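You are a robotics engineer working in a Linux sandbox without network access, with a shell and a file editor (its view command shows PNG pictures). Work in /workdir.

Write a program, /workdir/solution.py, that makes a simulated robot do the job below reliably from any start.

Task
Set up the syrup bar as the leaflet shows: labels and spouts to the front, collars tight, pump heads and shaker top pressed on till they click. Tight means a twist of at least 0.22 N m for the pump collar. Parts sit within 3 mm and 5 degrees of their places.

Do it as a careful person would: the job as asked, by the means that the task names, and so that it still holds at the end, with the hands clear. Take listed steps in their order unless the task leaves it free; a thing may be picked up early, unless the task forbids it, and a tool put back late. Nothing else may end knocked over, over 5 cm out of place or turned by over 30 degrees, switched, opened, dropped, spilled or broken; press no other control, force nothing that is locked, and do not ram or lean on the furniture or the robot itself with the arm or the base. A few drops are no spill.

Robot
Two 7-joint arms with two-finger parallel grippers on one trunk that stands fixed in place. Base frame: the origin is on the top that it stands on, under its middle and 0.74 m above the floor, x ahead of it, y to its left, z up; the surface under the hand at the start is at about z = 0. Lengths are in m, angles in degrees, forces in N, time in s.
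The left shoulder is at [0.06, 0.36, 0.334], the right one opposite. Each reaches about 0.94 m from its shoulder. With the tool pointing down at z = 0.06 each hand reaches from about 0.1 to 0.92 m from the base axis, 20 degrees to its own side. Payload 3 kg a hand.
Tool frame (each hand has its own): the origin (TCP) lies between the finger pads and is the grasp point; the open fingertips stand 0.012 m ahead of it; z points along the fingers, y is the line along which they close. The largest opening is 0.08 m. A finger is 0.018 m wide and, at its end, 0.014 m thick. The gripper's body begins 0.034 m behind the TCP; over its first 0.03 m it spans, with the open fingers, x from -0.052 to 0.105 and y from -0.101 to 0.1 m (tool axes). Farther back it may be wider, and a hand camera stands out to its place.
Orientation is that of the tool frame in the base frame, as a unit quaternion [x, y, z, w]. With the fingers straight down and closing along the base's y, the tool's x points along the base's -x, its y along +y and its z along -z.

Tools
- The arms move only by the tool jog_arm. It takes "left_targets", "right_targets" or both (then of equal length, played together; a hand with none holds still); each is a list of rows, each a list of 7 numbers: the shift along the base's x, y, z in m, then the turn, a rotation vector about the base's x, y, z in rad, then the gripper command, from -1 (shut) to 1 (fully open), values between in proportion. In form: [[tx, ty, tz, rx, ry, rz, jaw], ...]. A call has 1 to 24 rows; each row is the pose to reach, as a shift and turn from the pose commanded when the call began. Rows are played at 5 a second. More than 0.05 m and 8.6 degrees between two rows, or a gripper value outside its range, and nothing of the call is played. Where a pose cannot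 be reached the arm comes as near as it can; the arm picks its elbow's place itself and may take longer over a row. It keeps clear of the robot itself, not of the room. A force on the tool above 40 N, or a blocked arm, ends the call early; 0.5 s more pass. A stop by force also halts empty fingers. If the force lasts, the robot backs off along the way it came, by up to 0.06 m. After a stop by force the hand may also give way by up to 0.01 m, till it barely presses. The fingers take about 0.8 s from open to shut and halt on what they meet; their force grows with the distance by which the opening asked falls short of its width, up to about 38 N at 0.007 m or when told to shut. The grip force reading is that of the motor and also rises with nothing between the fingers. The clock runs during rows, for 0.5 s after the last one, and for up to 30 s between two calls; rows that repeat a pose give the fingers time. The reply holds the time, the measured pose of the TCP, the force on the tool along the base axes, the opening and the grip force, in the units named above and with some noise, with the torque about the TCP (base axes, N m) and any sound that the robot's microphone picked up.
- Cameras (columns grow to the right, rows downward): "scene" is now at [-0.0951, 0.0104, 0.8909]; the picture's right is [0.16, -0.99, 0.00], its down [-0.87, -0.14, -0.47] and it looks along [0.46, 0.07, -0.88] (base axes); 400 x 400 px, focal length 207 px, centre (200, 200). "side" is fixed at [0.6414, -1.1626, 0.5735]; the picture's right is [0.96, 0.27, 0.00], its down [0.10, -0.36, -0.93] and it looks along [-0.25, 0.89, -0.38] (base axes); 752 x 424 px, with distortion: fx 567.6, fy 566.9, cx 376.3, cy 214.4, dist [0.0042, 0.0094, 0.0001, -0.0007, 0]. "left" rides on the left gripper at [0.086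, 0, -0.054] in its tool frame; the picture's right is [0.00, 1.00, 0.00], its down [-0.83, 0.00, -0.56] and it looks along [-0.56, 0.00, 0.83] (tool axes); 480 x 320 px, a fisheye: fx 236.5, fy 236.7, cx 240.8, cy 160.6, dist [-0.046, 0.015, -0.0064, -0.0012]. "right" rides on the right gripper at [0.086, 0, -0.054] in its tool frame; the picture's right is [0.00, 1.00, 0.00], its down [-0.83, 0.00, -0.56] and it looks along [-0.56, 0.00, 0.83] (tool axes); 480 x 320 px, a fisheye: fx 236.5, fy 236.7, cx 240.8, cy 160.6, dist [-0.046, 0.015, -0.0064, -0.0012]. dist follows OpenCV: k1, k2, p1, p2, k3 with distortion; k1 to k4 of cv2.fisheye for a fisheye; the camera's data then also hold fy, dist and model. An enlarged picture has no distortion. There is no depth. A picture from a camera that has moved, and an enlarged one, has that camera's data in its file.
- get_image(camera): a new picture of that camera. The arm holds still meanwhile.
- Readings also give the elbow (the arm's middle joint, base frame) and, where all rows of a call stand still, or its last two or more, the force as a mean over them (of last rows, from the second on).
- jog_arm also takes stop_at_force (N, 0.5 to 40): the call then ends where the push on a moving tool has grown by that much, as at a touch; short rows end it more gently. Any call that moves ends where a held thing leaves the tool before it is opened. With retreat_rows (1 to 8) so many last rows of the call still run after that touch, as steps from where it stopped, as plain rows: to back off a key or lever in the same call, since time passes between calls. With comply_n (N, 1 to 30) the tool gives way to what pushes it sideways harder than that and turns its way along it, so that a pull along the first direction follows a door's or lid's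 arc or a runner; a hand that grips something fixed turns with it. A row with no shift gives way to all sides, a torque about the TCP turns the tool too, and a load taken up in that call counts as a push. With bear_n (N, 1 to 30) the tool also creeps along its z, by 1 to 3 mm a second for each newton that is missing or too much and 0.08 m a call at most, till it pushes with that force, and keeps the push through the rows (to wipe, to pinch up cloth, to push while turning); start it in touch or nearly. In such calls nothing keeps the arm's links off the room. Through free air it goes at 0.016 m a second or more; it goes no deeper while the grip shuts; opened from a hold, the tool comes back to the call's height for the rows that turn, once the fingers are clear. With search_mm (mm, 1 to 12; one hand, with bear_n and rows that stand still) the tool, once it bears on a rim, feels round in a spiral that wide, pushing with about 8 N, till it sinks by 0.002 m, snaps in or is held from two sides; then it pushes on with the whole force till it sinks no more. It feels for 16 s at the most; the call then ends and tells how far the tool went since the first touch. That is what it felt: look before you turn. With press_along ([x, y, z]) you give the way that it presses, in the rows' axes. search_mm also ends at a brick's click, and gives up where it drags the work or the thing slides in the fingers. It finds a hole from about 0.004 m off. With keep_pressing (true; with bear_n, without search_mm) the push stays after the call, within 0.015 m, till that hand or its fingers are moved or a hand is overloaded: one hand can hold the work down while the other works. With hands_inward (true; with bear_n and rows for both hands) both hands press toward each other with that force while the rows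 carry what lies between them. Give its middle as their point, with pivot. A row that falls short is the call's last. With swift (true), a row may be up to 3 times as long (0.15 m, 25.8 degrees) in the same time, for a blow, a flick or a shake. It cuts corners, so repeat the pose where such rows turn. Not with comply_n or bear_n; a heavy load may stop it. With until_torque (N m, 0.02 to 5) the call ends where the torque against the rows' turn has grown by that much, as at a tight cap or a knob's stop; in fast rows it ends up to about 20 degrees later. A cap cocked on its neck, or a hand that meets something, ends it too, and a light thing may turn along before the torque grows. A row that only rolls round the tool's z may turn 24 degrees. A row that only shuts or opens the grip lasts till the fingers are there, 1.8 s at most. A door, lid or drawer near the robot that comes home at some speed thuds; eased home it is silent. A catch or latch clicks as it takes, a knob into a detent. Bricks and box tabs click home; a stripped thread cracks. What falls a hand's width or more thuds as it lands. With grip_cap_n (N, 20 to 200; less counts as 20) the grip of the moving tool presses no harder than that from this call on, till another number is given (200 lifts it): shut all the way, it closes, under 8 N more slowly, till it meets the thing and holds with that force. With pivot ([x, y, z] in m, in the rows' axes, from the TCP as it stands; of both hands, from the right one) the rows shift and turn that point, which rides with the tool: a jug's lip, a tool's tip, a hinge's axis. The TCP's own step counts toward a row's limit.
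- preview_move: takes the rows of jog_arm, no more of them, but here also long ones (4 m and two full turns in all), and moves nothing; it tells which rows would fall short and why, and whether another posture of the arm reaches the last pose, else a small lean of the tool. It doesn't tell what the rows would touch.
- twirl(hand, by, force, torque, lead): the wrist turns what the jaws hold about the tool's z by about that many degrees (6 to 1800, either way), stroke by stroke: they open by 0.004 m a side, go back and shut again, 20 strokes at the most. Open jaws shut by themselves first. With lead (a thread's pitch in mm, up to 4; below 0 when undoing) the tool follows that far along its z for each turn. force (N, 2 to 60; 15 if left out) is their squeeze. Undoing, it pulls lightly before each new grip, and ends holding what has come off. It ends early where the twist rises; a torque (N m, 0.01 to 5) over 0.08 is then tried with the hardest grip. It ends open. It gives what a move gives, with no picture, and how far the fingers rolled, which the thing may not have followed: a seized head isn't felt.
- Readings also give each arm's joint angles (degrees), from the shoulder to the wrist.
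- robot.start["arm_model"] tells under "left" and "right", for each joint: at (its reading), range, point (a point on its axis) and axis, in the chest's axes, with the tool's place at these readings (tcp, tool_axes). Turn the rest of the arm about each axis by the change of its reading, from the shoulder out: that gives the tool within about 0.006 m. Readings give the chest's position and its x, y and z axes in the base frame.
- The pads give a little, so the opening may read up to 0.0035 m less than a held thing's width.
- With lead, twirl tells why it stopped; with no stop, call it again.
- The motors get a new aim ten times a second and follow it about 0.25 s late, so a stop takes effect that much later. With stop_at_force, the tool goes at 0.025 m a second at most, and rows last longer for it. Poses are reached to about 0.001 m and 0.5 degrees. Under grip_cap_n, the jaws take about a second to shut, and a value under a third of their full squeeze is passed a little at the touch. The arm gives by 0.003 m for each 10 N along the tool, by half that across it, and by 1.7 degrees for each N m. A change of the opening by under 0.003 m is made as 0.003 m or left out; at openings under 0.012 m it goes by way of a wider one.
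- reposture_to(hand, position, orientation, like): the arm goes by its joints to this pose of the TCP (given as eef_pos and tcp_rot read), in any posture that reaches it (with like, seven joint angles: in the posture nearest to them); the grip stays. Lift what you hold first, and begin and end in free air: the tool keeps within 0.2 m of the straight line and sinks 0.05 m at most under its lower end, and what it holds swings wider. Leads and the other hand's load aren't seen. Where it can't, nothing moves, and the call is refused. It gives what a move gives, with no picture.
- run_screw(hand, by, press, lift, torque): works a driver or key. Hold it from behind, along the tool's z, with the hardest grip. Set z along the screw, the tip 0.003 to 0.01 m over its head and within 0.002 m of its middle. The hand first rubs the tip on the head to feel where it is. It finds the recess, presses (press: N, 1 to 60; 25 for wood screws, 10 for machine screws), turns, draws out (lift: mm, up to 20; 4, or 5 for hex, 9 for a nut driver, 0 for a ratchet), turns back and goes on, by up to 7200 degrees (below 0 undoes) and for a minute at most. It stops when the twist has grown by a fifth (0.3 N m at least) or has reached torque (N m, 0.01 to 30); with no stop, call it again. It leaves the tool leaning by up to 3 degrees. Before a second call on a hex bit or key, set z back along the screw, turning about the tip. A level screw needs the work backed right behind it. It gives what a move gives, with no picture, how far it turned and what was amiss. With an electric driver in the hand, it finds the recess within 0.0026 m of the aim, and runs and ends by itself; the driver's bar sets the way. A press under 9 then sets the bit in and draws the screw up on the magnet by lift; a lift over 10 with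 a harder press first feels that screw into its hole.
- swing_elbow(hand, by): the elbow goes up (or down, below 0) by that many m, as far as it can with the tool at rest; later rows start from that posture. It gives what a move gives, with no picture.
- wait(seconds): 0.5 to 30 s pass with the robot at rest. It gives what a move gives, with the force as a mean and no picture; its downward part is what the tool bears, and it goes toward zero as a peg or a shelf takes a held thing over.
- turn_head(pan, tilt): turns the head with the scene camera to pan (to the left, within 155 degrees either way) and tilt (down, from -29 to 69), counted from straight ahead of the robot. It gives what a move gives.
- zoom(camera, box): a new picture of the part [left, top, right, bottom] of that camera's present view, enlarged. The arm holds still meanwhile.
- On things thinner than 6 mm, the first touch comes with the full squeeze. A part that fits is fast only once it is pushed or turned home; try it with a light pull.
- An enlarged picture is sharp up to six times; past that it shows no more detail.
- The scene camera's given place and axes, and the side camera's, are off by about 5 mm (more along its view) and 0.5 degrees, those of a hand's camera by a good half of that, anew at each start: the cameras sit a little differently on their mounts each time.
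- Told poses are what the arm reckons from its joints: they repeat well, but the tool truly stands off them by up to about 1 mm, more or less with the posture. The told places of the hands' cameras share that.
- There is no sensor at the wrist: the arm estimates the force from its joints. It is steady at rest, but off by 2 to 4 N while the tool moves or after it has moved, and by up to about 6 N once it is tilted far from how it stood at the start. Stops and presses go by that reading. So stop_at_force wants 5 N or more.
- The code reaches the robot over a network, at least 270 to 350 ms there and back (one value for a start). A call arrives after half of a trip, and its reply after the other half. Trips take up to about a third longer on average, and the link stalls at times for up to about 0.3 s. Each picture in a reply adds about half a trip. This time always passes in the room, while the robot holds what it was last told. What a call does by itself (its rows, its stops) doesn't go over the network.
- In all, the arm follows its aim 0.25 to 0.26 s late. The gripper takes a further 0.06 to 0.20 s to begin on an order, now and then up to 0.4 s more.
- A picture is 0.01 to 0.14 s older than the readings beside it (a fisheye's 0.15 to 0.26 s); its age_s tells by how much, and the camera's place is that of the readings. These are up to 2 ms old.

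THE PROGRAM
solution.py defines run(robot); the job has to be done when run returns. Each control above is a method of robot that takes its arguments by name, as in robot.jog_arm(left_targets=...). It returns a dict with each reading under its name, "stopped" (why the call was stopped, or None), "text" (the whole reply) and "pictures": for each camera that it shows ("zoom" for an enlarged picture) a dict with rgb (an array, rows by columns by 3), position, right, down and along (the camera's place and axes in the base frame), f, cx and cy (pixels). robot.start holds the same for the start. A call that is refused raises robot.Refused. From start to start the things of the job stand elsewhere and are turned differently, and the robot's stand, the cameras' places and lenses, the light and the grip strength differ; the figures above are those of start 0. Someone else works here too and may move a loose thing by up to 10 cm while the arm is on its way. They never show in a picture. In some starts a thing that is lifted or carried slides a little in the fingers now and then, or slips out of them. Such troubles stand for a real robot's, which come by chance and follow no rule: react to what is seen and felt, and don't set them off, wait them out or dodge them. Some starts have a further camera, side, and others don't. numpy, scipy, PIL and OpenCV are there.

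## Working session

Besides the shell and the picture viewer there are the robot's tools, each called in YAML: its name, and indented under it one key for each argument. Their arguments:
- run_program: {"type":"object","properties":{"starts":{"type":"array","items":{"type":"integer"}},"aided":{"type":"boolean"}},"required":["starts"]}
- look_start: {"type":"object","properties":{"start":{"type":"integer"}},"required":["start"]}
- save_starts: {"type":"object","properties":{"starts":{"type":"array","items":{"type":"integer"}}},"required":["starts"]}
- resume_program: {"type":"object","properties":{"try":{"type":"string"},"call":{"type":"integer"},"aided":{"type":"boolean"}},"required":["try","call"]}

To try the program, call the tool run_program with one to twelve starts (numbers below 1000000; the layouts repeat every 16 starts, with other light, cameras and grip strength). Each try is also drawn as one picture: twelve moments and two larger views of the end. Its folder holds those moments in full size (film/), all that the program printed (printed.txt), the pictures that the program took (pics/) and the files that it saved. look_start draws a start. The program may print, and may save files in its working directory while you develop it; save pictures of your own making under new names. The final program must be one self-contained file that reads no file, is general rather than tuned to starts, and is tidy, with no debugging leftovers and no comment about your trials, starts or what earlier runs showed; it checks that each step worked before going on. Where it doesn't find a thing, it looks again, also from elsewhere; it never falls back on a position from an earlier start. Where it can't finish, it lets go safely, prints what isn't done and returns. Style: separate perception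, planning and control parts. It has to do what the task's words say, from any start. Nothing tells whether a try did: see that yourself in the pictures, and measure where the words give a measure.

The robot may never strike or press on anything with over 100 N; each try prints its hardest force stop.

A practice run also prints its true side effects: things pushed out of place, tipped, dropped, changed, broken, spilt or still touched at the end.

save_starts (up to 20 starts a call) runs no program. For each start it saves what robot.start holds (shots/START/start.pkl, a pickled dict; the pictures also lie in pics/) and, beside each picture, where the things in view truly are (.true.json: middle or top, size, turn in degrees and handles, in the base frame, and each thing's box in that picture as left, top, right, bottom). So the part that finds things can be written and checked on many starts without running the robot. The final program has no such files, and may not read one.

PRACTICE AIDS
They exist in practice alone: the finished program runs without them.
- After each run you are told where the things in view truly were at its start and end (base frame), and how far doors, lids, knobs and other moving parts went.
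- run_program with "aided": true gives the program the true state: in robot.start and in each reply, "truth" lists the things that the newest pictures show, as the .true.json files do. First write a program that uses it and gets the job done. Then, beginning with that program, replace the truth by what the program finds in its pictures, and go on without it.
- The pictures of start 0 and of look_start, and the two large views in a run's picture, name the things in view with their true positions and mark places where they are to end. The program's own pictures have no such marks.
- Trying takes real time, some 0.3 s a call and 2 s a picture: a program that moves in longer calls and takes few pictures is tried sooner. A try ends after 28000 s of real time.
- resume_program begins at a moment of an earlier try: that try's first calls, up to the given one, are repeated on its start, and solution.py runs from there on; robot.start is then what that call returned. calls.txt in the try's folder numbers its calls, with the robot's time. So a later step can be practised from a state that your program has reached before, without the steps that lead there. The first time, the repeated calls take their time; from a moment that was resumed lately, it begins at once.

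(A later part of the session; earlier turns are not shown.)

run_program:
  starts: [112,114,115,116,118,119,120,122,123,124,125,126]
  aided: true

```text
start 112: the program ran to its end; ended at 1615 s after 690 calls; force stops 1, the hardest at 43 N; side effects: none; picture: runs/028_start112/film.png
truly, at the start (base frame, m): syrup stand middle [0.432, 0.036, 0.022], turned -90.0 degrees; drip trough middle [0.323, 0.049, 0.01], turned -90.0 degrees; cake batter syrup flask middle [0.605, 0.294, 0.068], turned 87.0 degrees; pump middle [0.488, -0.254, 0.084], turned -92.0 degrees; chocolate syrup flask middle [0.335, 0.304, 0.068], turned 155.0 degrees; pump middle [0.486, -0.306, 0.084], turned -92.0 degrees; raspberry syrup flask middle [0.313, 0.541, 0.068], turned 54.0 degrees; pump middle [0.485, -0.358, 0.084], turned -92.0 degrees; mint syrup flask middle [0.101, 0.201, 0.068], turned -18.0 degrees; pump middle [0.483, -0.41, 0.084], turned -92.0 degrees; sprinkle shaker middle [0.418, 0.443, 0.034], turned -180.0 degrees; pump collar middle [0.208, -0.178, 0.009], turned -122.0 degrees; pump head middle [0.353, -0.217, 0.011], turned -10.0 degrees; pump collar middle [0.258, -0.303, 0.009], turned -68.0 degrees; pump head middle [0.384, -0.378, 0.011], turned 140.0 degrees; pump collar middle [0.179, -0.299, 0.009], turned -75.0 degrees
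truly, at the end (base frame, m): syrup stand middle [0.432, 0.036, 0.022], turned -90.0 degrees; drip trough middle [0.399, 0.075, 0.026], turned -90.0 degrees; cake batter syrup flask middle [0.458, 0.188, 0.084], turned -91.0 degrees; pump middle [0.457, 0.187, 0.113], turned -31.0 degrees; chocolate syrup flask middle [0.458, 0.112, 0.084], turned -91.0 degrees; pump middle [0.458, 0.112, 0.113], turned -31.0 degrees; raspberry syrup flask middle [0.457, 0.035, 0.084], turned -91.0 degrees; pump middle [0.456, 0.035, 0.113], turned -31.0 degrees; mint syrup flask middle [0.457, -0.04, 0.084], turned -88.0 degrees; pump middle [0.457, -0.04, 0.113], turned -59.0 degrees; sprinkle shaker middle [0.456, -0.117, 0.05], turned -1.0 degrees; pump collar middle [0.458, 0.188, 0.147], turned -45.0 degrees; pump head middle [0.436, 0.035, 0.191], turned -90.0 degrees; pump collar middle [0.458, 0.112, 0.147], turned -20.0 degrees; pump head middle [0.437, -0.04, 0.191], turned -90.0 degrees; pump collar middle [0.457, 0.035, 0.147], turned 2.0 degrees
Not done, or not confirmed: shaker top.

start 114: the program ran to its end; ended at 1333 s after 490 calls; force stops 0; side effects: none; picture: runs/028_start114/film.png
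truly, at the start (base frame, m): syrup stand middle [0.397, 0.147, 0.022], turned -90.0 degrees; drip trough middle [0.231, 0.184, 0.01], turned -83.0 degrees; cake batter syrup flask middle [0.55, 0.5, 0.068], turned 56.0 degrees; pump middle [0.496, -0.153, 0.084], turned -100.0 degrees; chocolate syrup flask middle [0.218, 0.638, 0.068], turned -21.0 degrees; pump middle [0.487, -0.204, 0.084], turned -100.0 degrees; raspberry syrup flask middle [0.457, 0.556, 0.068], turned 134.0 degrees; pump middle [0.479, -0.255, 0.084], turned -100.0 degrees; mint syrup flask middle [0.384, 0.417, 0.068], turned 37.0 degrees; pump middle [0.47, -0.307, 0.084], turned -100.0 degrees; sprinkle shaker middle [0.335, 0.574, 0.034], turned -115.0 degrees; pump collar middle [0.198, -0.012, 0.009], turned -179.0 degrees; pump head middle [0.364, -0.109, 0.011], turned 97.0 degrees; pump collar middle [0.185, -0.143, 0.009], turned -108.0 degrees; pump head middle [0.366, -0.196, 0.011], turned -7.0 degrees; pump collar middle [0.26, -0.16, 0.009], turned -89.0 degrees
truly, at the end (base frame, m): syrup stand middle [0.397, 0.147, 0.022], turned -90.0 degrees; drip trough middle [0.363, 0.185, 0.026], turned -90.0 degrees; cake batter syrup flask middle [0.421, 0.299, 0.084], turned -89.0 degrees; pump middle [0.421, 0.299, 0.113], turned -120.0 degrees; chocolate syrup flask middle [0.422, 0.224, 0.084], turned -89.0 degrees; pump middle [0.422, 0.223, 0.113], turned -88.0 degrees; raspberry syrup flask middle [0.423, 0.148, 0.084], turned -90.0 degrees; pump middle [0.423, 0.148, 0.113], turned -61.0 degrees; mint syrup flask middle [0.422, 0.072, 0.084], turned -89.0 degrees; pump middle [0.422, 0.072, 0.113], turned -30.0 degrees; sprinkle shaker middle [0.335, 0.574, 0.034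], turned -115.0 degrees; pump collar middle [0.421, 0.299, 0.147], turned -163.0 degrees; pump head middle [0.401, 0.224, 0.191], turned -90.0 degrees; pump collar middle [0.423, 0.148, 0.147], turned -32.0 degrees; pump head middle [0.402, 0.149, 0.191], turned -93.0 degrees; pump collar middle [0.422, 0.224, 0.147], turned -10.0 degrees
Stopped: the head of the mint flask could not be fitted.
Not done, or not confirmed: head of the mint flask, sprinkle shaker, shaker top.

start 115: the program ran to its end; ended at 1488 s after 594 calls; force stops 0; side effects: none; picture: runs/028_start115/film.png
truly, at the start (base frame, m): syrup stand middle [0.392, -0.154, 0.022], turned 90.0 degrees; drip trough middle [0.24, -0.112, 0.01], turned -93.0 degrees; cake batter syrup flask middle [0.362, 0.198, 0.068], turned -29.0 degrees; pump middle [0.49, -0.406, 0.084], turned -95.0 degrees; chocolate syrup flask middle [0.118, -0.083, 0.068], turned 83.0 degrees; pump middle [0.486, -0.458, 0.084], turned -95.0 degrees; raspberry syrup flask middle [0.466, 0.236, 0.068], turned 20.0 degrees; pump middle [0.481, -0.51, 0.084], turned -95.0 degrees; mint syrup flask middle [0.133, 0.005, 0.068], turned 171.0 degrees; pump middle [0.477, -0.562, 0.084], turned -95.0 degrees; sprinkle shaker middle [0.366, 0.34, 0.034], turned -82.0 degrees; pump collar middle [0.28, -0.384, 0.009], turned -101.0 degrees; pump head middle [0.403, -0.448, 0.011], turned -7.0 degrees; pump collar middle [0.188, -0.458, 0.009], turned -57.0 degrees; pump head middle [0.332, -0.484, 0.011], turned -121.0 degrees; pump collar middle [0.208, -0.535, 0.009], turned -98.0 degrees
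truly, at the end (base frame, m): syrup stand middle [0.392, -0.154, 0.022], turned 90.0 degrees; drip trough middle [0.427, -0.193, 0.026], turned -90.0 degrees; cake batter syrup flask middle [0.367, -0.306, 0.084], turned 92.0 degrees; pump middle [0.367, -0.306, 0.113], turned -88.0 degrees; chocolate syrup flask middle [0.367, -0.23, 0.084], turned 92.0 degrees; pump middle [0.367, -0.23, 0.113], turned -57.0 degrees; raspberry syrup flask middle [0.366, -0.154, 0.084], turned 92.0 degrees; pump middle [0.366, -0.154, 0.113], turned -58.0 degrees; mint syrup flask middle [0.366, -0.078, 0.084], turned 89.0 degrees; pump middle [0.366, -0.078, 0.113], turned -31.0 degrees; sprinkle shaker middle [0.365, -0.002, 0.05], turned 159.0 degrees; pump collar middle [0.367, -0.306, 0.147], turned -82.0 degrees; pump head middle [0.386, -0.079, 0.191], turned 89.0 degrees; pump collar middle [0.366, -0.154, 0.147], turned 78.0 degrees; pump head middle [0.388, -0.306, 0.191], turned 90.0 degrees; pump collar middle [0.366, -0.078, 0.147], turned 12.0 degrees
The syrup bar is set up.

start 116: the program ran to its end; ended at 1528 s after 568 calls; force stops 0; side effects: none; picture: runs/028_start116/film.png
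truly, at the start (base frame, m): syrup stand middle [0.435, -0.06, 0.022], turned -92.0 degrees; drip trough middle [0.296, -0.017, 0.01], turned -93.0 degrees; cake batter syrup flask middle [0.456, 0.334, 0.068], turned 88.0 degrees; pump middle [0.469, -0.329, 0.084], turned -96.0 degrees; chocolate syrup flask middle [0.494, 0.224, 0.068], turned -153.0 degrees; pump middle [0.463, -0.381, 0.084], turned -96.0 degrees; raspberry syrup flask middle [0.5, 0.438, 0.068], turned -49.0 degrees; pump middle [0.458, -0.433, 0.084], turned -96.0 degrees; mint syrup flask middle [0.343, 0.293, 0.068], turned 107.0 degrees; pump middle [0.453, -0.484, 0.084], turned -96.0 degrees; sprinkle shaker middle [0.327, 0.408, 0.034], turned -61.0 degrees; pump collar middle [0.185, -0.288, 0.009], turned -116.0 degrees; pump head middle [0.351, -0.298, 0.011], turned 111.0 degrees; pump collar middle [0.248, -0.316, 0.009], turned -99.0 degrees; pump head middle [0.355, -0.383, 0.011], turned 33.0 degrees; pump collar middle [0.206, -0.429, 0.009], turned -69.0 degrees
truly, at the end (base frame, m): syrup stand middle [0.435, -0.06, 0.022], turned -92.0 degrees; drip trough middle [0.403, -0.021, 0.026], turned -92.0 degrees; cake batter syrup flask middle [0.465, 0.091, 0.084], turned -91.0 degrees; pump middle [0.465, 0.091, 0.113], turned -32.0 degrees; chocolate syrup flask middle [0.463, 0.016, 0.084], turned -91.0 degrees; pump middle [0.463, 0.016, 0.113], turned -64.0 degrees; raspberry syrup flask middle [0.46, -0.061, 0.084], turned -91.0 degrees; pump middle [0.46, -0.061, 0.113], turned -60.0 degrees; mint syrup flask middle [0.458, -0.137, 0.084], turned -91.0 degrees; pump middle [0.459, -0.137, 0.113], turned -60.0 degrees; sprinkle shaker middle [0.455, -0.213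, 0.05], turned -94.0 degrees; pump collar middle [0.463, 0.016, 0.147], turned -162.0 degrees; pump head middle [0.439, -0.06, 0.191], turned -92.0 degrees; pump collar middle [0.465, 0.091, 0.147], turned -53.0 degrees; pump head middle [0.439, -0.137, 0.191], turned -90.0 degrees; pump collar middle [0.46, -0.061, 0.147], turned 156.0 degrees
The syrup bar is set up.

start 118: the program ran to its end; ended at 1475 s after 593 calls; force stops 0; side effects: none; picture: runs/028_start118/film.png
truly, at the start (base frame, m): syrup stand middle [0.367, -0.011, 0.022], turned -87.0 degrees; drip trough middle [0.174, -0.002, 0.01], turned 54.0 degrees; cake batter syrup flask middle [0.355, 0.255, 0.068], turned -160.0 degrees; pump middle [0.416, -0.355, 0.084], turned -62.0 degrees; chocolate syrup flask middle [0.583, 0.41, 0.068], turned -24.0 degrees; pump middle [0.441, -0.401, 0.084], turned -62.0 degrees; raspberry syrup flask middle [0.489, 0.021, 0.068], turned 53.0 degrees; pump middle [0.465, -0.447, 0.084], turned -62.0 degrees; mint syrup flask middle [0.513, 0.26, 0.068], turned -8.0 degrees; pump middle [0.49, -0.493, 0.084], turned -62.0 degrees; sprinkle shaker middle [0.346, 0.335, 0.034], turned -76.0 degrees; pump collar middle [0.136, -0.214, 0.009], turned 123.0 degrees; pump head middle [0.311, -0.269, 0.011], turned -3.0 degrees; pump collar middle [0.223, -0.34, 0.009], turned -136.0 degrees; pump head middle [0.328, -0.381, 0.011], turned -6.0 degrees; pump collar middle [0.227, -0.413, 0.009], turned -62.0 degrees
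truly, at the end (base frame, m): syrup stand middle [0.367, -0.011, 0.022], turned -87.0 degrees; drip trough middle [0.332, 0.025, 0.026], turned 93.0 degrees; cake batter syrup flask middle [0.385, 0.142, 0.084], turned -88.0 degrees; pump middle [0.385, 0.142, 0.113], turned -116.0 degrees; chocolate syrup flask middle [0.388, 0.066, 0.084], turned -86.0 degrees; pump middle [0.388, 0.066, 0.113], turned -27.0 degrees; raspberry syrup flask middle [0.393, -0.011, 0.084], turned -87.0 degrees; pump middle [0.393, -0.011, 0.113], turned -28.0 degrees; mint syrup flask middle [0.396, -0.086, 0.084], turned -86.0 degrees; pump middle [0.396, -0.085, 0.113], turned -26.0 degrees; sprinkle shaker middle [0.4, -0.162, 0.05], turned -133.0 degrees; pump collar middle [0.385, 0.142, 0.147], turned -94.0 degrees; pump head middle [0.372, -0.012, 0.191], turned -87.0 degrees; pump collar middle [0.388, 0.066, 0.147], turned -24.0 degrees; pump head middle [0.229, -0.003, 0.011], turned 64.0 degrees; pump collar middle [0.393, -0.011, 0.147], turned -130.0 degrees
Not done, or not confirmed: head of the mint flask.

start 119: the program ran to its end; ended at 1379 s after 549 calls; force stops 0; side effects: none; picture: runs/028_start119/film.png
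truly, at the start (base frame, m): syrup stand middle [0.389, 0.16, 0.022], turned -90.0 degrees; drip trough middle [0.179, 0.23, 0.01], turned -89.0 degrees; cake batter syrup flask middle [0.506, 0.184, 0.068], turned -155.0 degrees; pump middle [0.43, -0.134, 0.084], turned -58.0 degrees; chocolate syrup flask middle [0.274, 0.189, 0.068], turned -130.0 degrees; pump middle [0.457, -0.179, 0.084], turned -58.0 degrees; raspberry syrup flask middle [0.331, 0.42, 0.068], turned -6.0 degrees; pump middle [0.485, -0.223, 0.084], turned -58.0 degrees; mint syrup flask middle [0.193, 0.654, 0.068], turned -87.0 degrees; pump middle [0.512, -0.267, 0.084], turned -58.0 degrees; sprinkle shaker middle [0.367, 0.597, 0.034], turned -129.0 degrees; pump collar middle [0.233, -0.081, 0.009], turned -65.0 degrees; pump head middle [0.336, -0.086, 0.011], turned 5.0 degrees; pump collar middle [0.152, -0.124, 0.009], turned -118.0 degrees; pump head middle [0.322, -0.19, 0.011], turned -19.0 degrees; pump collar middle [0.196, -0.207, 0.009], turned -69.0 degrees
truly, at the end (base frame, m): syrup stand middle [0.389, 0.16, 0.022], turned -90.0 degrees; drip trough middle [0.356, 0.199, 0.026], turned -90.0 degrees; cake batter syrup flask middle [0.415, 0.313, 0.084], turned -89.0 degrees; pump middle [0.415, 0.312, 0.113], turned -60.0 degrees; chocolate syrup flask middle [0.414, 0.237, 0.084], turned -89.0 degrees; pump middle [0.414, 0.237, 0.113], turned -60.0 degrees; raspberry syrup flask middle [0.416, 0.16, 0.084], turned -90.0 degrees; pump middle [0.415, 0.16, 0.113], turned -31.0 degrees; mint syrup flask middle [0.415, 0.084, 0.084], turned -88.0 degrees; pump middle [0.415, 0.084, 0.113], turned -29.0 degrees; sprinkle shaker middle [0.416, 0.008, 0.05], turned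 50.0 degrees; pump collar middle [0.415, 0.313, 0.147], turned -16.0 degrees; pump head middle [0.394, 0.237, 0.191], turned -90.0 degrees; pump collar middle [0.414, 0.237, 0.147], turned 19.0 degrees; pump head middle [0.395, 0.16, 0.191], turned -90.0 degrees; pump collar middle [0.416, 0.16, 0.147], turned 11.0 degrees
The syrup bar is set up.

start 120: the program ran to its end; ended at 1332 s after 523 calls; force stops 0; side effects: none; picture: runs/028_start120/film.png
truly, at the start (base frame, m): syrup stand middle [0.414, 0.186, 0.022], turned -88.0 degrees; drip trough middle [0.205, 0.177, 0.01], turned 53.0 degrees; cake batter syrup flask middle [0.176, 0.468, 0.068], turned -122.0 degrees; pump middle [0.433, -0.099, 0.084], turned -93.0 degrees; chocolate syrup flask middle [0.356, 0.484, 0.068], turned -156.0 degrees; pump middle [0.431, -0.151, 0.084], turned -93.0 degrees; raspberry syrup flask middle [0.63, 0.452, 0.068], turned 32.0 degrees; pump middle [0.428, -0.203, 0.084], turned -93.0 degrees; mint syrup flask middle [0.528, 0.452, 0.068], turned 110.0 degrees; pump middle [0.426, -0.255, 0.084], turned -93.0 degrees; sprinkle shaker middle [0.375, 0.628, 0.034], turned -87.0 degrees; pump collar middle [0.151, -0.005, 0.009], turned -55.0 degrees; pump head middle [0.347, -0.102, 0.011], turned 13.0 degrees; pump collar middle [0.185, -0.084, 0.009], turned -36.0 degrees; pump head middle [0.345, -0.194, 0.011], turned -9.0 degrees; pump collar middle [0.137, -0.208, 0.009], turned -126.0 degrees
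truly, at the end (base frame, m): syrup stand middle [0.414, 0.185, 0.022], turned -88.0 degrees; drip trough middle [0.379, 0.221, 0.026], turned -88.0 degrees; cake batter syrup flask middle [0.434, 0.338, 0.084], turned -87.0 degrees; pump middle [0.434, 0.338, 0.113], turned -87.0 degrees; chocolate syrup flask middle [0.437, 0.262, 0.084], turned -87.0 degrees; pump middle [0.437, 0.262, 0.113], turned -57.0 degrees; raspberry syrup flask middle [0.44, 0.186, 0.084], turned -88.0 degrees; pump middle [0.44, 0.186, 0.113], turned -56.0 degrees; mint syrup flask middle [0.443, 0.11, 0.084], turned -86.0 degrees; pump middle [0.443, 0.11, 0.113], turned -60.0 degrees; sprinkle shaker middle [0.446, 0.035, 0.05], turned 95.0 degrees; pump collar middle [0.434, 0.338, 0.147], turned 56.0 degrees; pump head middle [0.421, 0.194, 0.191], turned -113.0 degrees; pump collar middle [0.437, 0.262, 0.147], turned 48.0 degrees; pump head middle [0.423, 0.11, 0.191], turned -88.0 degrees; pump collar middle [0.443, 0.11, 0.147], turned -76.0 degrees
The syrup bar is set up.

start 122: the program ran to its end; ended at 1730 s after 689 calls; force stops 0; side effects: none; picture: runs/028_start122/film.png
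truly, at the start (base frame, m): syrup stand middle [0.458, 0.037, 0.022], turned -92.0 degrees; drip trough middle [0.259, 0.094, 0.01], turned -105.0 degrees; cake batter syrup flask middle [0.512, 0.362, 0.068], turned 174.0 degrees; pump middle [0.532, -0.244, 0.084], turned -119.0 degrees; chocolate syrup flask middle [0.079, 0.177, 0.068], turned -5.0 degrees; pump middle [0.507, -0.29, 0.084], turned -119.0 degrees; raspberry syrup flask middle [0.231, 0.532, 0.068], turned -90.0 degrees; pump middle [0.482, -0.335, 0.084], turned -119.0 degrees; mint syrup flask middle [0.416, 0.416, 0.068], turned -146.0 degrees; pump middle [0.456, -0.381, 0.084], turned -119.0 degrees; sprinkle shaker middle [0.447, 0.499, 0.034], turned 43.0 degrees; pump collar middle [0.25, -0.192, 0.009], turned -105.0 degrees; pump head middle [0.335, -0.135, 0.011], turned -3.0 degrees; pump collar middle [0.16, -0.136, 0.009], turned -84.0 degrees; pump head middle [0.33, -0.265, 0.011], turned 8.0 degrees; pump collar middle [0.121, -0.248, 0.009], turned 109.0 degrees
truly, at the end (base frame, m): syrup stand middle [0.458, 0.037, 0.022], turned -92.0 degrees; drip trough middle [0.426, 0.076, 0.026], turned -92.0 degrees; cake batter syrup flask middle [0.49, 0.188, 0.084], turned -91.0 degrees; pump middle [0.489, 0.188, 0.113], turned -92.0 degrees; chocolate syrup flask middle [0.486, 0.112, 0.084], turned -93.0 degrees; pump middle [0.486, 0.112, 0.113], turned -93.0 degrees; raspberry syrup flask middle [0.484, 0.036, 0.084], turned -92.0 degrees; pump middle [0.485, 0.036, 0.113], turned -92.0 degrees; mint syrup flask middle [0.481, -0.039, 0.084], turned -93.0 degrees; pump middle [0.48, -0.039, 0.113], turned -94.0 degrees; sprinkle shaker middle [0.477, -0.116, 0.05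], turned -20.0 degrees; pump collar middle [0.49, 0.188, 0.147], turned -57.0 degrees; pump head middle [0.466, 0.113, 0.191], turned -92.0 degrees; pump collar middle [0.486, 0.112, 0.147], turned -9.0 degrees; pump head middle [0.464, 0.037, 0.191], turned -92.0 degrees; pump collar middle [0.481, -0.039, 0.147], turned 95.0 degrees
The syrup bar is set up.

start 123: the program ran to its end; ended at 1428 s after 557 calls; force stops 0; side effects: none; picture: runs/028_start123/film.png
truly, at the start (base frame, m): syrup stand middle [0.397, -0.128, 0.022], turned -90.0 degrees; drip trough middle [0.213, -0.107, 0.01], turned -85.0 degrees; cake batter syrup flask middle [0.447, 0.121, 0.068], turned 172.0 degrees; pump middle [0.471, -0.422, 0.084], turned -88.0 degrees; chocolate syrup flask middle [0.498, 0.209, 0.068], turned -7.0 degrees; pump middle [0.473, -0.474, 0.084], turned -88.0 degrees; raspberry syrup flask middle [0.044, 0.152, 0.068], turned 91.0 degrees; pump middle [0.475, -0.526, 0.084], turned -88.0 degrees; mint syrup flask middle [0.122, -0.082, 0.068], turned 25.0 degrees; pump middle [0.477, -0.578, 0.084], turned -88.0 degrees; sprinkle shaker middle [0.337, 0.173, 0.034], turned -111.0 degrees; pump collar middle [0.217, -0.365, 0.009], turned -93.0 degrees; pump head middle [0.381, -0.379, 0.011], turned -10.0 degrees; pump collar middle [0.316, -0.378, 0.009], turned -162.0 degrees; pump head middle [0.329, -0.512, 0.011], turned 85.0 degrees; pump collar middle [0.226, -0.482, 0.009], turned -86.0 degrees
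truly, at the end (base frame, m): syrup stand middle [0.397, -0.128, 0.022], turned -90.0 degrees; drip trough middle [0.365, -0.089, 0.026], turned -90.0 degrees; cake batter syrup flask middle [0.424, 0.025, 0.084], turned -90.0 degrees; pump middle [0.423, 0.024, 0.113], turned -61.0 degrees; chocolate syrup flask middle [0.422, -0.052, 0.084], turned -92.0 degrees; pump middle [0.423, -0.052, 0.113], turned -32.0 degrees; raspberry syrup flask middle [0.423, -0.128, 0.084], turned -89.0 degrees; pump middle [0.423, -0.128, 0.113], turned -30.0 degrees; mint syrup flask middle [0.423, -0.204, 0.084], turned -88.0 degrees; pump middle [0.423, -0.204, 0.113], turned -60.0 degrees; sprinkle shaker middle [0.422, -0.28, 0.05], turned -171.0 degrees; pump collar middle [0.423, -0.128, 0.147], turned -13.0 degrees; pump head middle [0.402, -0.052, 0.191], turned -90.0 degrees; pump collar middle [0.424, 0.025, 0.147], turned -115.0 degrees; pump head middle [0.402, -0.127, 0.191], turned -91.0 degrees; pump collar middle [0.423, -0.204, 0.147], turned 113.0 degrees
The syrup bar is set up.

start 124: the program ran to its end; ended at 1429 s after 574 calls; force stops 0; side effects: none; picture: runs/028_start124/film.png
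truly, at the start (base frame, m): syrup stand middle [0.39, -0.14, 0.022], turned -90.0 degrees; drip trough middle [0.175, -0.146, 0.01], turned 44.0 degrees; cake batter syrup flask middle [0.547, 0.181, 0.068], turned 68.0 degrees; pump middle [0.505, -0.444, 0.084], turned -95.0 degrees; chocolate syrup flask middle [0.436, 0.274, 0.068], turned -55.0 degrees; pump middle [0.501, -0.496, 0.084], turned -95.0 degrees; raspberry syrup flask middle [0.505, -0.106, 0.068], turned 75.0 degrees; pump middle [0.496, -0.548, 0.084], turned -95.0 degrees; mint syrup flask middle [0.443, 0.139, 0.068], turned 55.0 degrees; pump middle [0.492, -0.599, 0.084], turned -95.0 degrees; sprinkle shaker middle [0.275, 0.286, 0.034], turned -85.0 degrees; pump collar middle [0.274, -0.32, 0.009], turned -93.0 degrees; pump head middle [0.413, -0.393, 0.011], turned 10.0 degrees; pump collar middle [0.27, -0.397, 0.009], turned -84.0 degrees; pump head middle [0.313, -0.476, 0.011], turned -2.0 degrees; pump collar middle [0.185, -0.504, 0.009], turned -89.0 degrees
truly, at the end (base frame, m): syrup stand middle [0.39, -0.14, 0.022], turned -90.0 degrees; drip trough middle [0.356, -0.102, 0.026], turned 90.0 degrees; cake batter syrup flask middle [0.415, 0.012, 0.084], turned -90.0 degrees; pump middle [0.415, 0.012, 0.113], turned -27.0 degrees; chocolate syrup flask middle [0.415, -0.064, 0.084], turned -91.0 degrees; pump middle [0.414, -0.063, 0.113], turned -58.0 degrees; raspberry syrup flask middle [0.416, -0.14, 0.084], turned -89.0 degrees; pump middle [0.415, -0.14, 0.113], turned -29.0 degrees; mint syrup flask middle [0.415, -0.217, 0.084], turned -90.0 degrees; pump middle [0.415, -0.217, 0.113], turned -30.0 degrees; sprinkle shaker middle [0.415, -0.293, 0.05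], turned -85.0 degrees; pump collar middle [0.415, 0.012, 0.147], turned -111.0 degrees; pump head middle [0.394, -0.063, 0.191], turned -90.0 degrees; pump collar middle [0.415, -0.064, 0.147], turned 19.0 degrees; pump head middle [0.395, -0.14, 0.191], turned -90.0 degrees; pump collar middle [0.415, -0.217, 0.147], turned -72.0 degrees
The syrup bar is set up.

start 125: the program ran to its end; ended at 1694 s after 677 calls; force stops 0; side effects: none; picture: runs/028_start125/film.png
truly, at the start (base frame, m): syrup stand middle [0.384, -0.144, 0.022], turned -90.0 degrees; drip trough middle [0.244, -0.102, 0.01], turned 84.0 degrees; cake batter syrup flask middle [0.426, 0.194, 0.068], turned -33.0 degrees; pump middle [0.438, -0.415, 0.084], turned -88.0 degrees; chocolate syrup flask middle [0.052, 0.162, 0.068], turned 31.0 degrees; pump middle [0.44, -0.467, 0.084], turned -88.0 degrees; raspberry syrup flask middle [0.519, 0.207, 0.068], turned -117.0 degrees; pump middle [0.442, -0.519, 0.084], turned -88.0 degrees; mint syrup flask middle [0.502, -0.087, 0.068], turned -129.0 degrees; pump middle [0.444, -0.571, 0.084], turned -88.0 degrees; sprinkle shaker middle [0.406, 0.3, 0.034], turned -60.0 degrees; pump collar middle [0.225, -0.385, 0.009], turned -102.0 degrees; pump head middle [0.346, -0.401, 0.011], turned -26.0 degrees; pump collar middle [0.162, -0.431, 0.009], turned -101.0 degrees; pump head middle [0.334, -0.495, 0.011], turned -4.0 degrees; pump collar middle [0.232, -0.477, 0.009], turned -113.0 degrees
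truly, at the end (base frame, m): syrup stand middle [0.384, -0.144, 0.022], turned -90.0 degrees; drip trough middle [0.351, -0.106, 0.026], turned 90.0 degrees; cake batter syrup flask middle [0.408, 0.008, 0.084], turned -90.0 degrees; pump middle [0.408, 0.009, 0.113], turned -61.0 degrees; chocolate syrup flask middle [0.409, -0.068, 0.084], turned -91.0 degrees; pump middle [0.408, -0.068, 0.113], turned -61.0 degrees; raspberry syrup flask middle [0.409, -0.145, 0.084], turned -90.0 degrees; pump middle [0.409, -0.145, 0.113], turned -30.0 degrees; mint syrup flask middle [0.409, -0.22, 0.084], turned -90.0 degrees; pump middle [0.41, -0.22, 0.113], turned -32.0 degrees; sprinkle shaker middle [0.41, -0.297, 0.05], turned -60.0 degrees; pump collar middle [0.408, 0.008, 0.147], turned -144.0 degrees; pump head middle [0.388, -0.067, 0.191], turned -92.0 degrees; pump collar middle [0.409, -0.22, 0.147], turned 37.0 degrees; pump head middle [0.388, -0.144, 0.191], turned -92.0 degrees; pump collar middle [0.409, -0.068, 0.147], turned 25.0 degrees
The syrup bar is set up.

start 126: the program ran to its end; ended at 1432 s after 560 calls; force stops 0; side effects: none; picture: runs/028_start126/film.png
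truly, at the start (base frame, m): syrup stand middle [0.378, -0.076, 0.022], turned -90.0 degrees; drip trough middle [0.251, -0.058, 0.01], turned -88.0 degrees; cake batter syrup flask middle [0.495, -0.035, 0.068], turned 30.0 degrees; pump middle [0.443, -0.345, 0.084], turned -96.0 degrees; chocolate syrup flask middle [0.492, 0.285, 0.068], turned 163.0 degrees; pump middle [0.437, -0.397, 0.084], turned -96.0 degrees; raspberry syrup flask middle [0.432, 0.184, 0.068], turned 113.0 degrees; pump middle [0.431, -0.449, 0.084], turned -96.0 degrees; mint syrup flask middle [0.165, 0.008, 0.068], turned -1.0 degrees; pump middle [0.426, -0.5, 0.084], turned -96.0 degrees; sprinkle shaker middle [0.332, 0.301, 0.034], turned -86.0 degrees; pump collar middle [0.275, -0.254, 0.009], turned -105.0 degrees; pump head middle [0.334, -0.321, 0.011], turned 1.0 degrees; pump collar middle [0.272, -0.408, 0.009], turned -68.0 degrees; pump head middle [0.204, -0.398, 0.011], turned -7.0 degrees; pump collar middle [0.234, -0.495, 0.009], turned -83.0 degrees
truly, at the end (base frame, m): syrup stand middle [0.378, -0.076, 0.022], turned -90.0 degrees; drip trough middle [0.344, -0.037, 0.026], turned -90.0 degrees; cake batter syrup flask middle [0.404, 0.076, 0.084], turned -88.0 degrees; pump middle [0.404, 0.076, 0.113], turned -88.0 degrees; chocolate syrup flask middle [0.404, 0.0, 0.084], turned -89.0 degrees; pump middle [0.404, 0.0, 0.113], turned -29.0 degrees; raspberry syrup flask middle [0.404, -0.075, 0.084], turned -91.0 degrees; pump middle [0.404, -0.076, 0.113], turned -61.0 degrees; mint syrup flask middle [0.403, -0.151, 0.084], turned -90.0 degrees; pump middle [0.403, -0.151, 0.113], turned -61.0 degrees; sprinkle shaker middle [0.402, -0.228, 0.05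], turned -87.0 degrees; pump collar middle [0.404, 0.076, 0.147], turned 4.0 degrees; pump head middle [0.383, 0.0, 0.191], turned -89.0 degrees; pump collar middle [0.404, -0.075, 0.147], turned -139.0 degrees; pump head middle [0.383, -0.151, 0.191], turned -91.0 degrees; pump collar middle [0.403, -0.151, 0.147], turned -6.0 degrees
The syrup bar is set up.
```

```bash
cd /workdir; for r in runs/028_*; do echo "--- ${r: -3} $(grep -c REFUSED $r/log.txt) refused"; grep -E "^!!|left the tool|leant|thud|TRUTH" $r/log.txt | grep -v "syrup bar is" | sed -E "s/ q \[[^]]*\]//; s/ T \[[^]]*\]//; s/ F \[[^]]*\]//; s/; the commanded.*//" | uniq -c | cut -c5-175 | head -14; done
```

```text
--- 112 15 refused
  1    #376 TRUTH new place pump collar [0.281, 0.001, 0.009] -46.0 0
  2 !! head of the mint flask: there is no way to get there
  1 !! Not done, or not confirmed: shaker top.
--- 114 0 refused
 10 !! head of the mint flask: the pump head is out of reach
  1 !! Stopped: the head of the mint flask could not be fitted.
  1 !! Not done, or not confirmed: head of the mint flask, sprinkle shaker, shaker top.
--- 115 13 refused
  1    #53 TRUTH new place drip trough [0.249, -0.113, 0.01] -94.0 0
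  1 #53 jog_arm  l d=[ 0.  0. 60.] j=-1.00 n=5 t 128.8 p [0.2586, -0.1121, 0.0697] w 0.0 23.5  stopped in row 5 (left hand): the held thing left the tool
  1 !! drip trough: the hand did not get through
  1    #343 TRUTH new place pump collar [0.24, -0.032, 0.02] 89.0 2
  1    #344 TRUTH new place pump collar [0.24, -0.032, 0.009] 89.0 1
  1 !! head of the mint flask: there is no way to get there
  1    #508 TRUTH new place pump head [0.186, 0.023, 0.011] -128.0 0
--- 116 0 refused
  1    #310 TRUTH new place pump collar [0.282, 0.006, 0.009] 154.0 0
--- 118 0 refused
  2 !! pump of the cake batter flask: the hand did not get through
  1    #297 TRUTH new place pump collar [0.221, -0.028, 0.009] 123.0 0
  1 !! head of the mint flask: the pump head is not where it was
  1    #581 TRUTH new place pump head [0.387, -0.106, 0.183] -26.0 38
  1 !! shaker top: the hand did not get through
  1    #591 TRUTH new place pump head [0.238, -0.001, 0.015] 60.0 8
  1 #591 jog_arm  l d=[ 0.2  0.3 70. ] j=0.60 n=4 t 1470.1 p [0.3997, -0.1612, 0.1544] w 0.0642 0.1  heard: pop, thud
  1    #592 TRUTH new place pump head [0.229, -0.003, 0.011] 64.0 0
  1 !! Not done, or not confirmed: head of the mint flask.
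--- 119 0 refused
  1    #62 TRUTH new place chocolate syrup flask [0.379, -0.307, 0.068] 176.0 1
  1    #346 TRUTH new place pump collar [0.14, -0.196, 0.009] -67.0 0
  1 !! collar of the raspberry flask: the pump collar is not where it was
--- 120 0 refused
  1    #288 TRUTH new place pump collar [0.203, -0.028, 0.009] -33.0 0
  1 !! collar of the chocolate flask: the pump collar is not where it was
  1    #453 TRUTH new place pump head [0.259, -0.135, 0.011] -81.0 0
--- 122 0 refused
  2 !! raspberry flask: the raspberry flask does not go in
  1    #255 TRUTH new place raspberry syrup flask [0.28, 0.028, 0.079] -150.0 0
  1    #256 TRUTH new place raspberry syrup flask [0.28, 0.028, 0.068] -150.0 0
  1 !! collar of the raspberry flask: the pump collar is not where it was
  1    #492 TRUTH new place pump collar [0.3, 0.008, 0.009] 109.0 0
--- 123 0 refused
  1    #338 TRUTH new place pump collar [0.241, -0.047, 0.02] -63.0 0
  1    #339 TRUTH new place pump collar [0.241, -0.048, 0.009] -63.0 0
--- 124 0 refused
  1    #336 TRUTH new place pump collar [0.234, -0.468, 0.009] -89.0 0
  1 !! collar of the mint flask: the pump collar is not where it was
  1    #414 TRUTH new place pump collar [0.221, -0.008, 0.009] 1.0 0
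--- 125 5 refused
  1    #280 TRUTH new place pump collar [0.22, -0.035, 0.02] 168.0 0
  1    #281 TRUTH new place pump collar [0.219, -0.035, 0.009] 168.0 0
  2 !! shaker top: there is no way to get there
--- 126 12 refused
  1    #313 TRUTH new place pump collar [0.219, -0.001, 0.009] 173.0 0
  1    #462 TRUTH new place pump head [0.201, -0.002, 0.01] 91.0 0
```

```bash
cd /workdir; ls; ls dev; wc -l dev/p*.py; ls runs | tail -15
```

```text
__pycache__
dev
dev_bak1
dev_bak2
dev_bak3
dev_bak4
pics
runs
shots
solution.py
start0
t30.py
t31.py
t32.py
t33.py
t34.py
t35.py
t36.py
t37.py
t38.py
t39.py
t40.py
v
base_x.py
build.py
devtail.py
fitlib.py
kin.py
kin0.py
kin1.py
lg
lib.py
off.py
offjob.py
ov.py
ov2.py
p0_head.py
p1_shapes.py
p2a_fit.py
p2b_find.py
p3_plan.py
p3b_grasp.py
p4_move.py
p5_scout.py
p6_job.py
show.py
smoke.py
sub.py
t1.py
t10.py
t11.py
t12.py
t12b.py
t13.py
t14.py
t15.py
t16.py
t17.py
t18.py
t19.py
t1b.py
t2.py
t20.py
t21.py
t22.py
t23.py
t24.py
t25.py
t26.py
t27.py
t28.py
t29.py
t3.py
t3b.py
t4.py
t5.py
t6.py
t7.py
t8.py
t8b.py
t9.py
t_dbg.py
t_reach.py
x1.py
x2.py
x3.py
x_data.py
x_survey.py
   129 dev/p0_head.py
   167 dev/p1_shapes.py
   296 dev/p2a_fit.py
   152 dev/p2b_find.py
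   309 dev/p3_plan.py
   327 dev/p3b_grasp.py
   156 dev/p4_move.py
   296 dev/p5_scout.py
   360 dev/p6_job.py
  2192 total
027_start105
027_start96
027_start97
028_start112
028_start114
028_start115
028_start116
028_start118
028_start119
028_start120
028_start122
028_start123
028_start124
028_start125
028_start126
```

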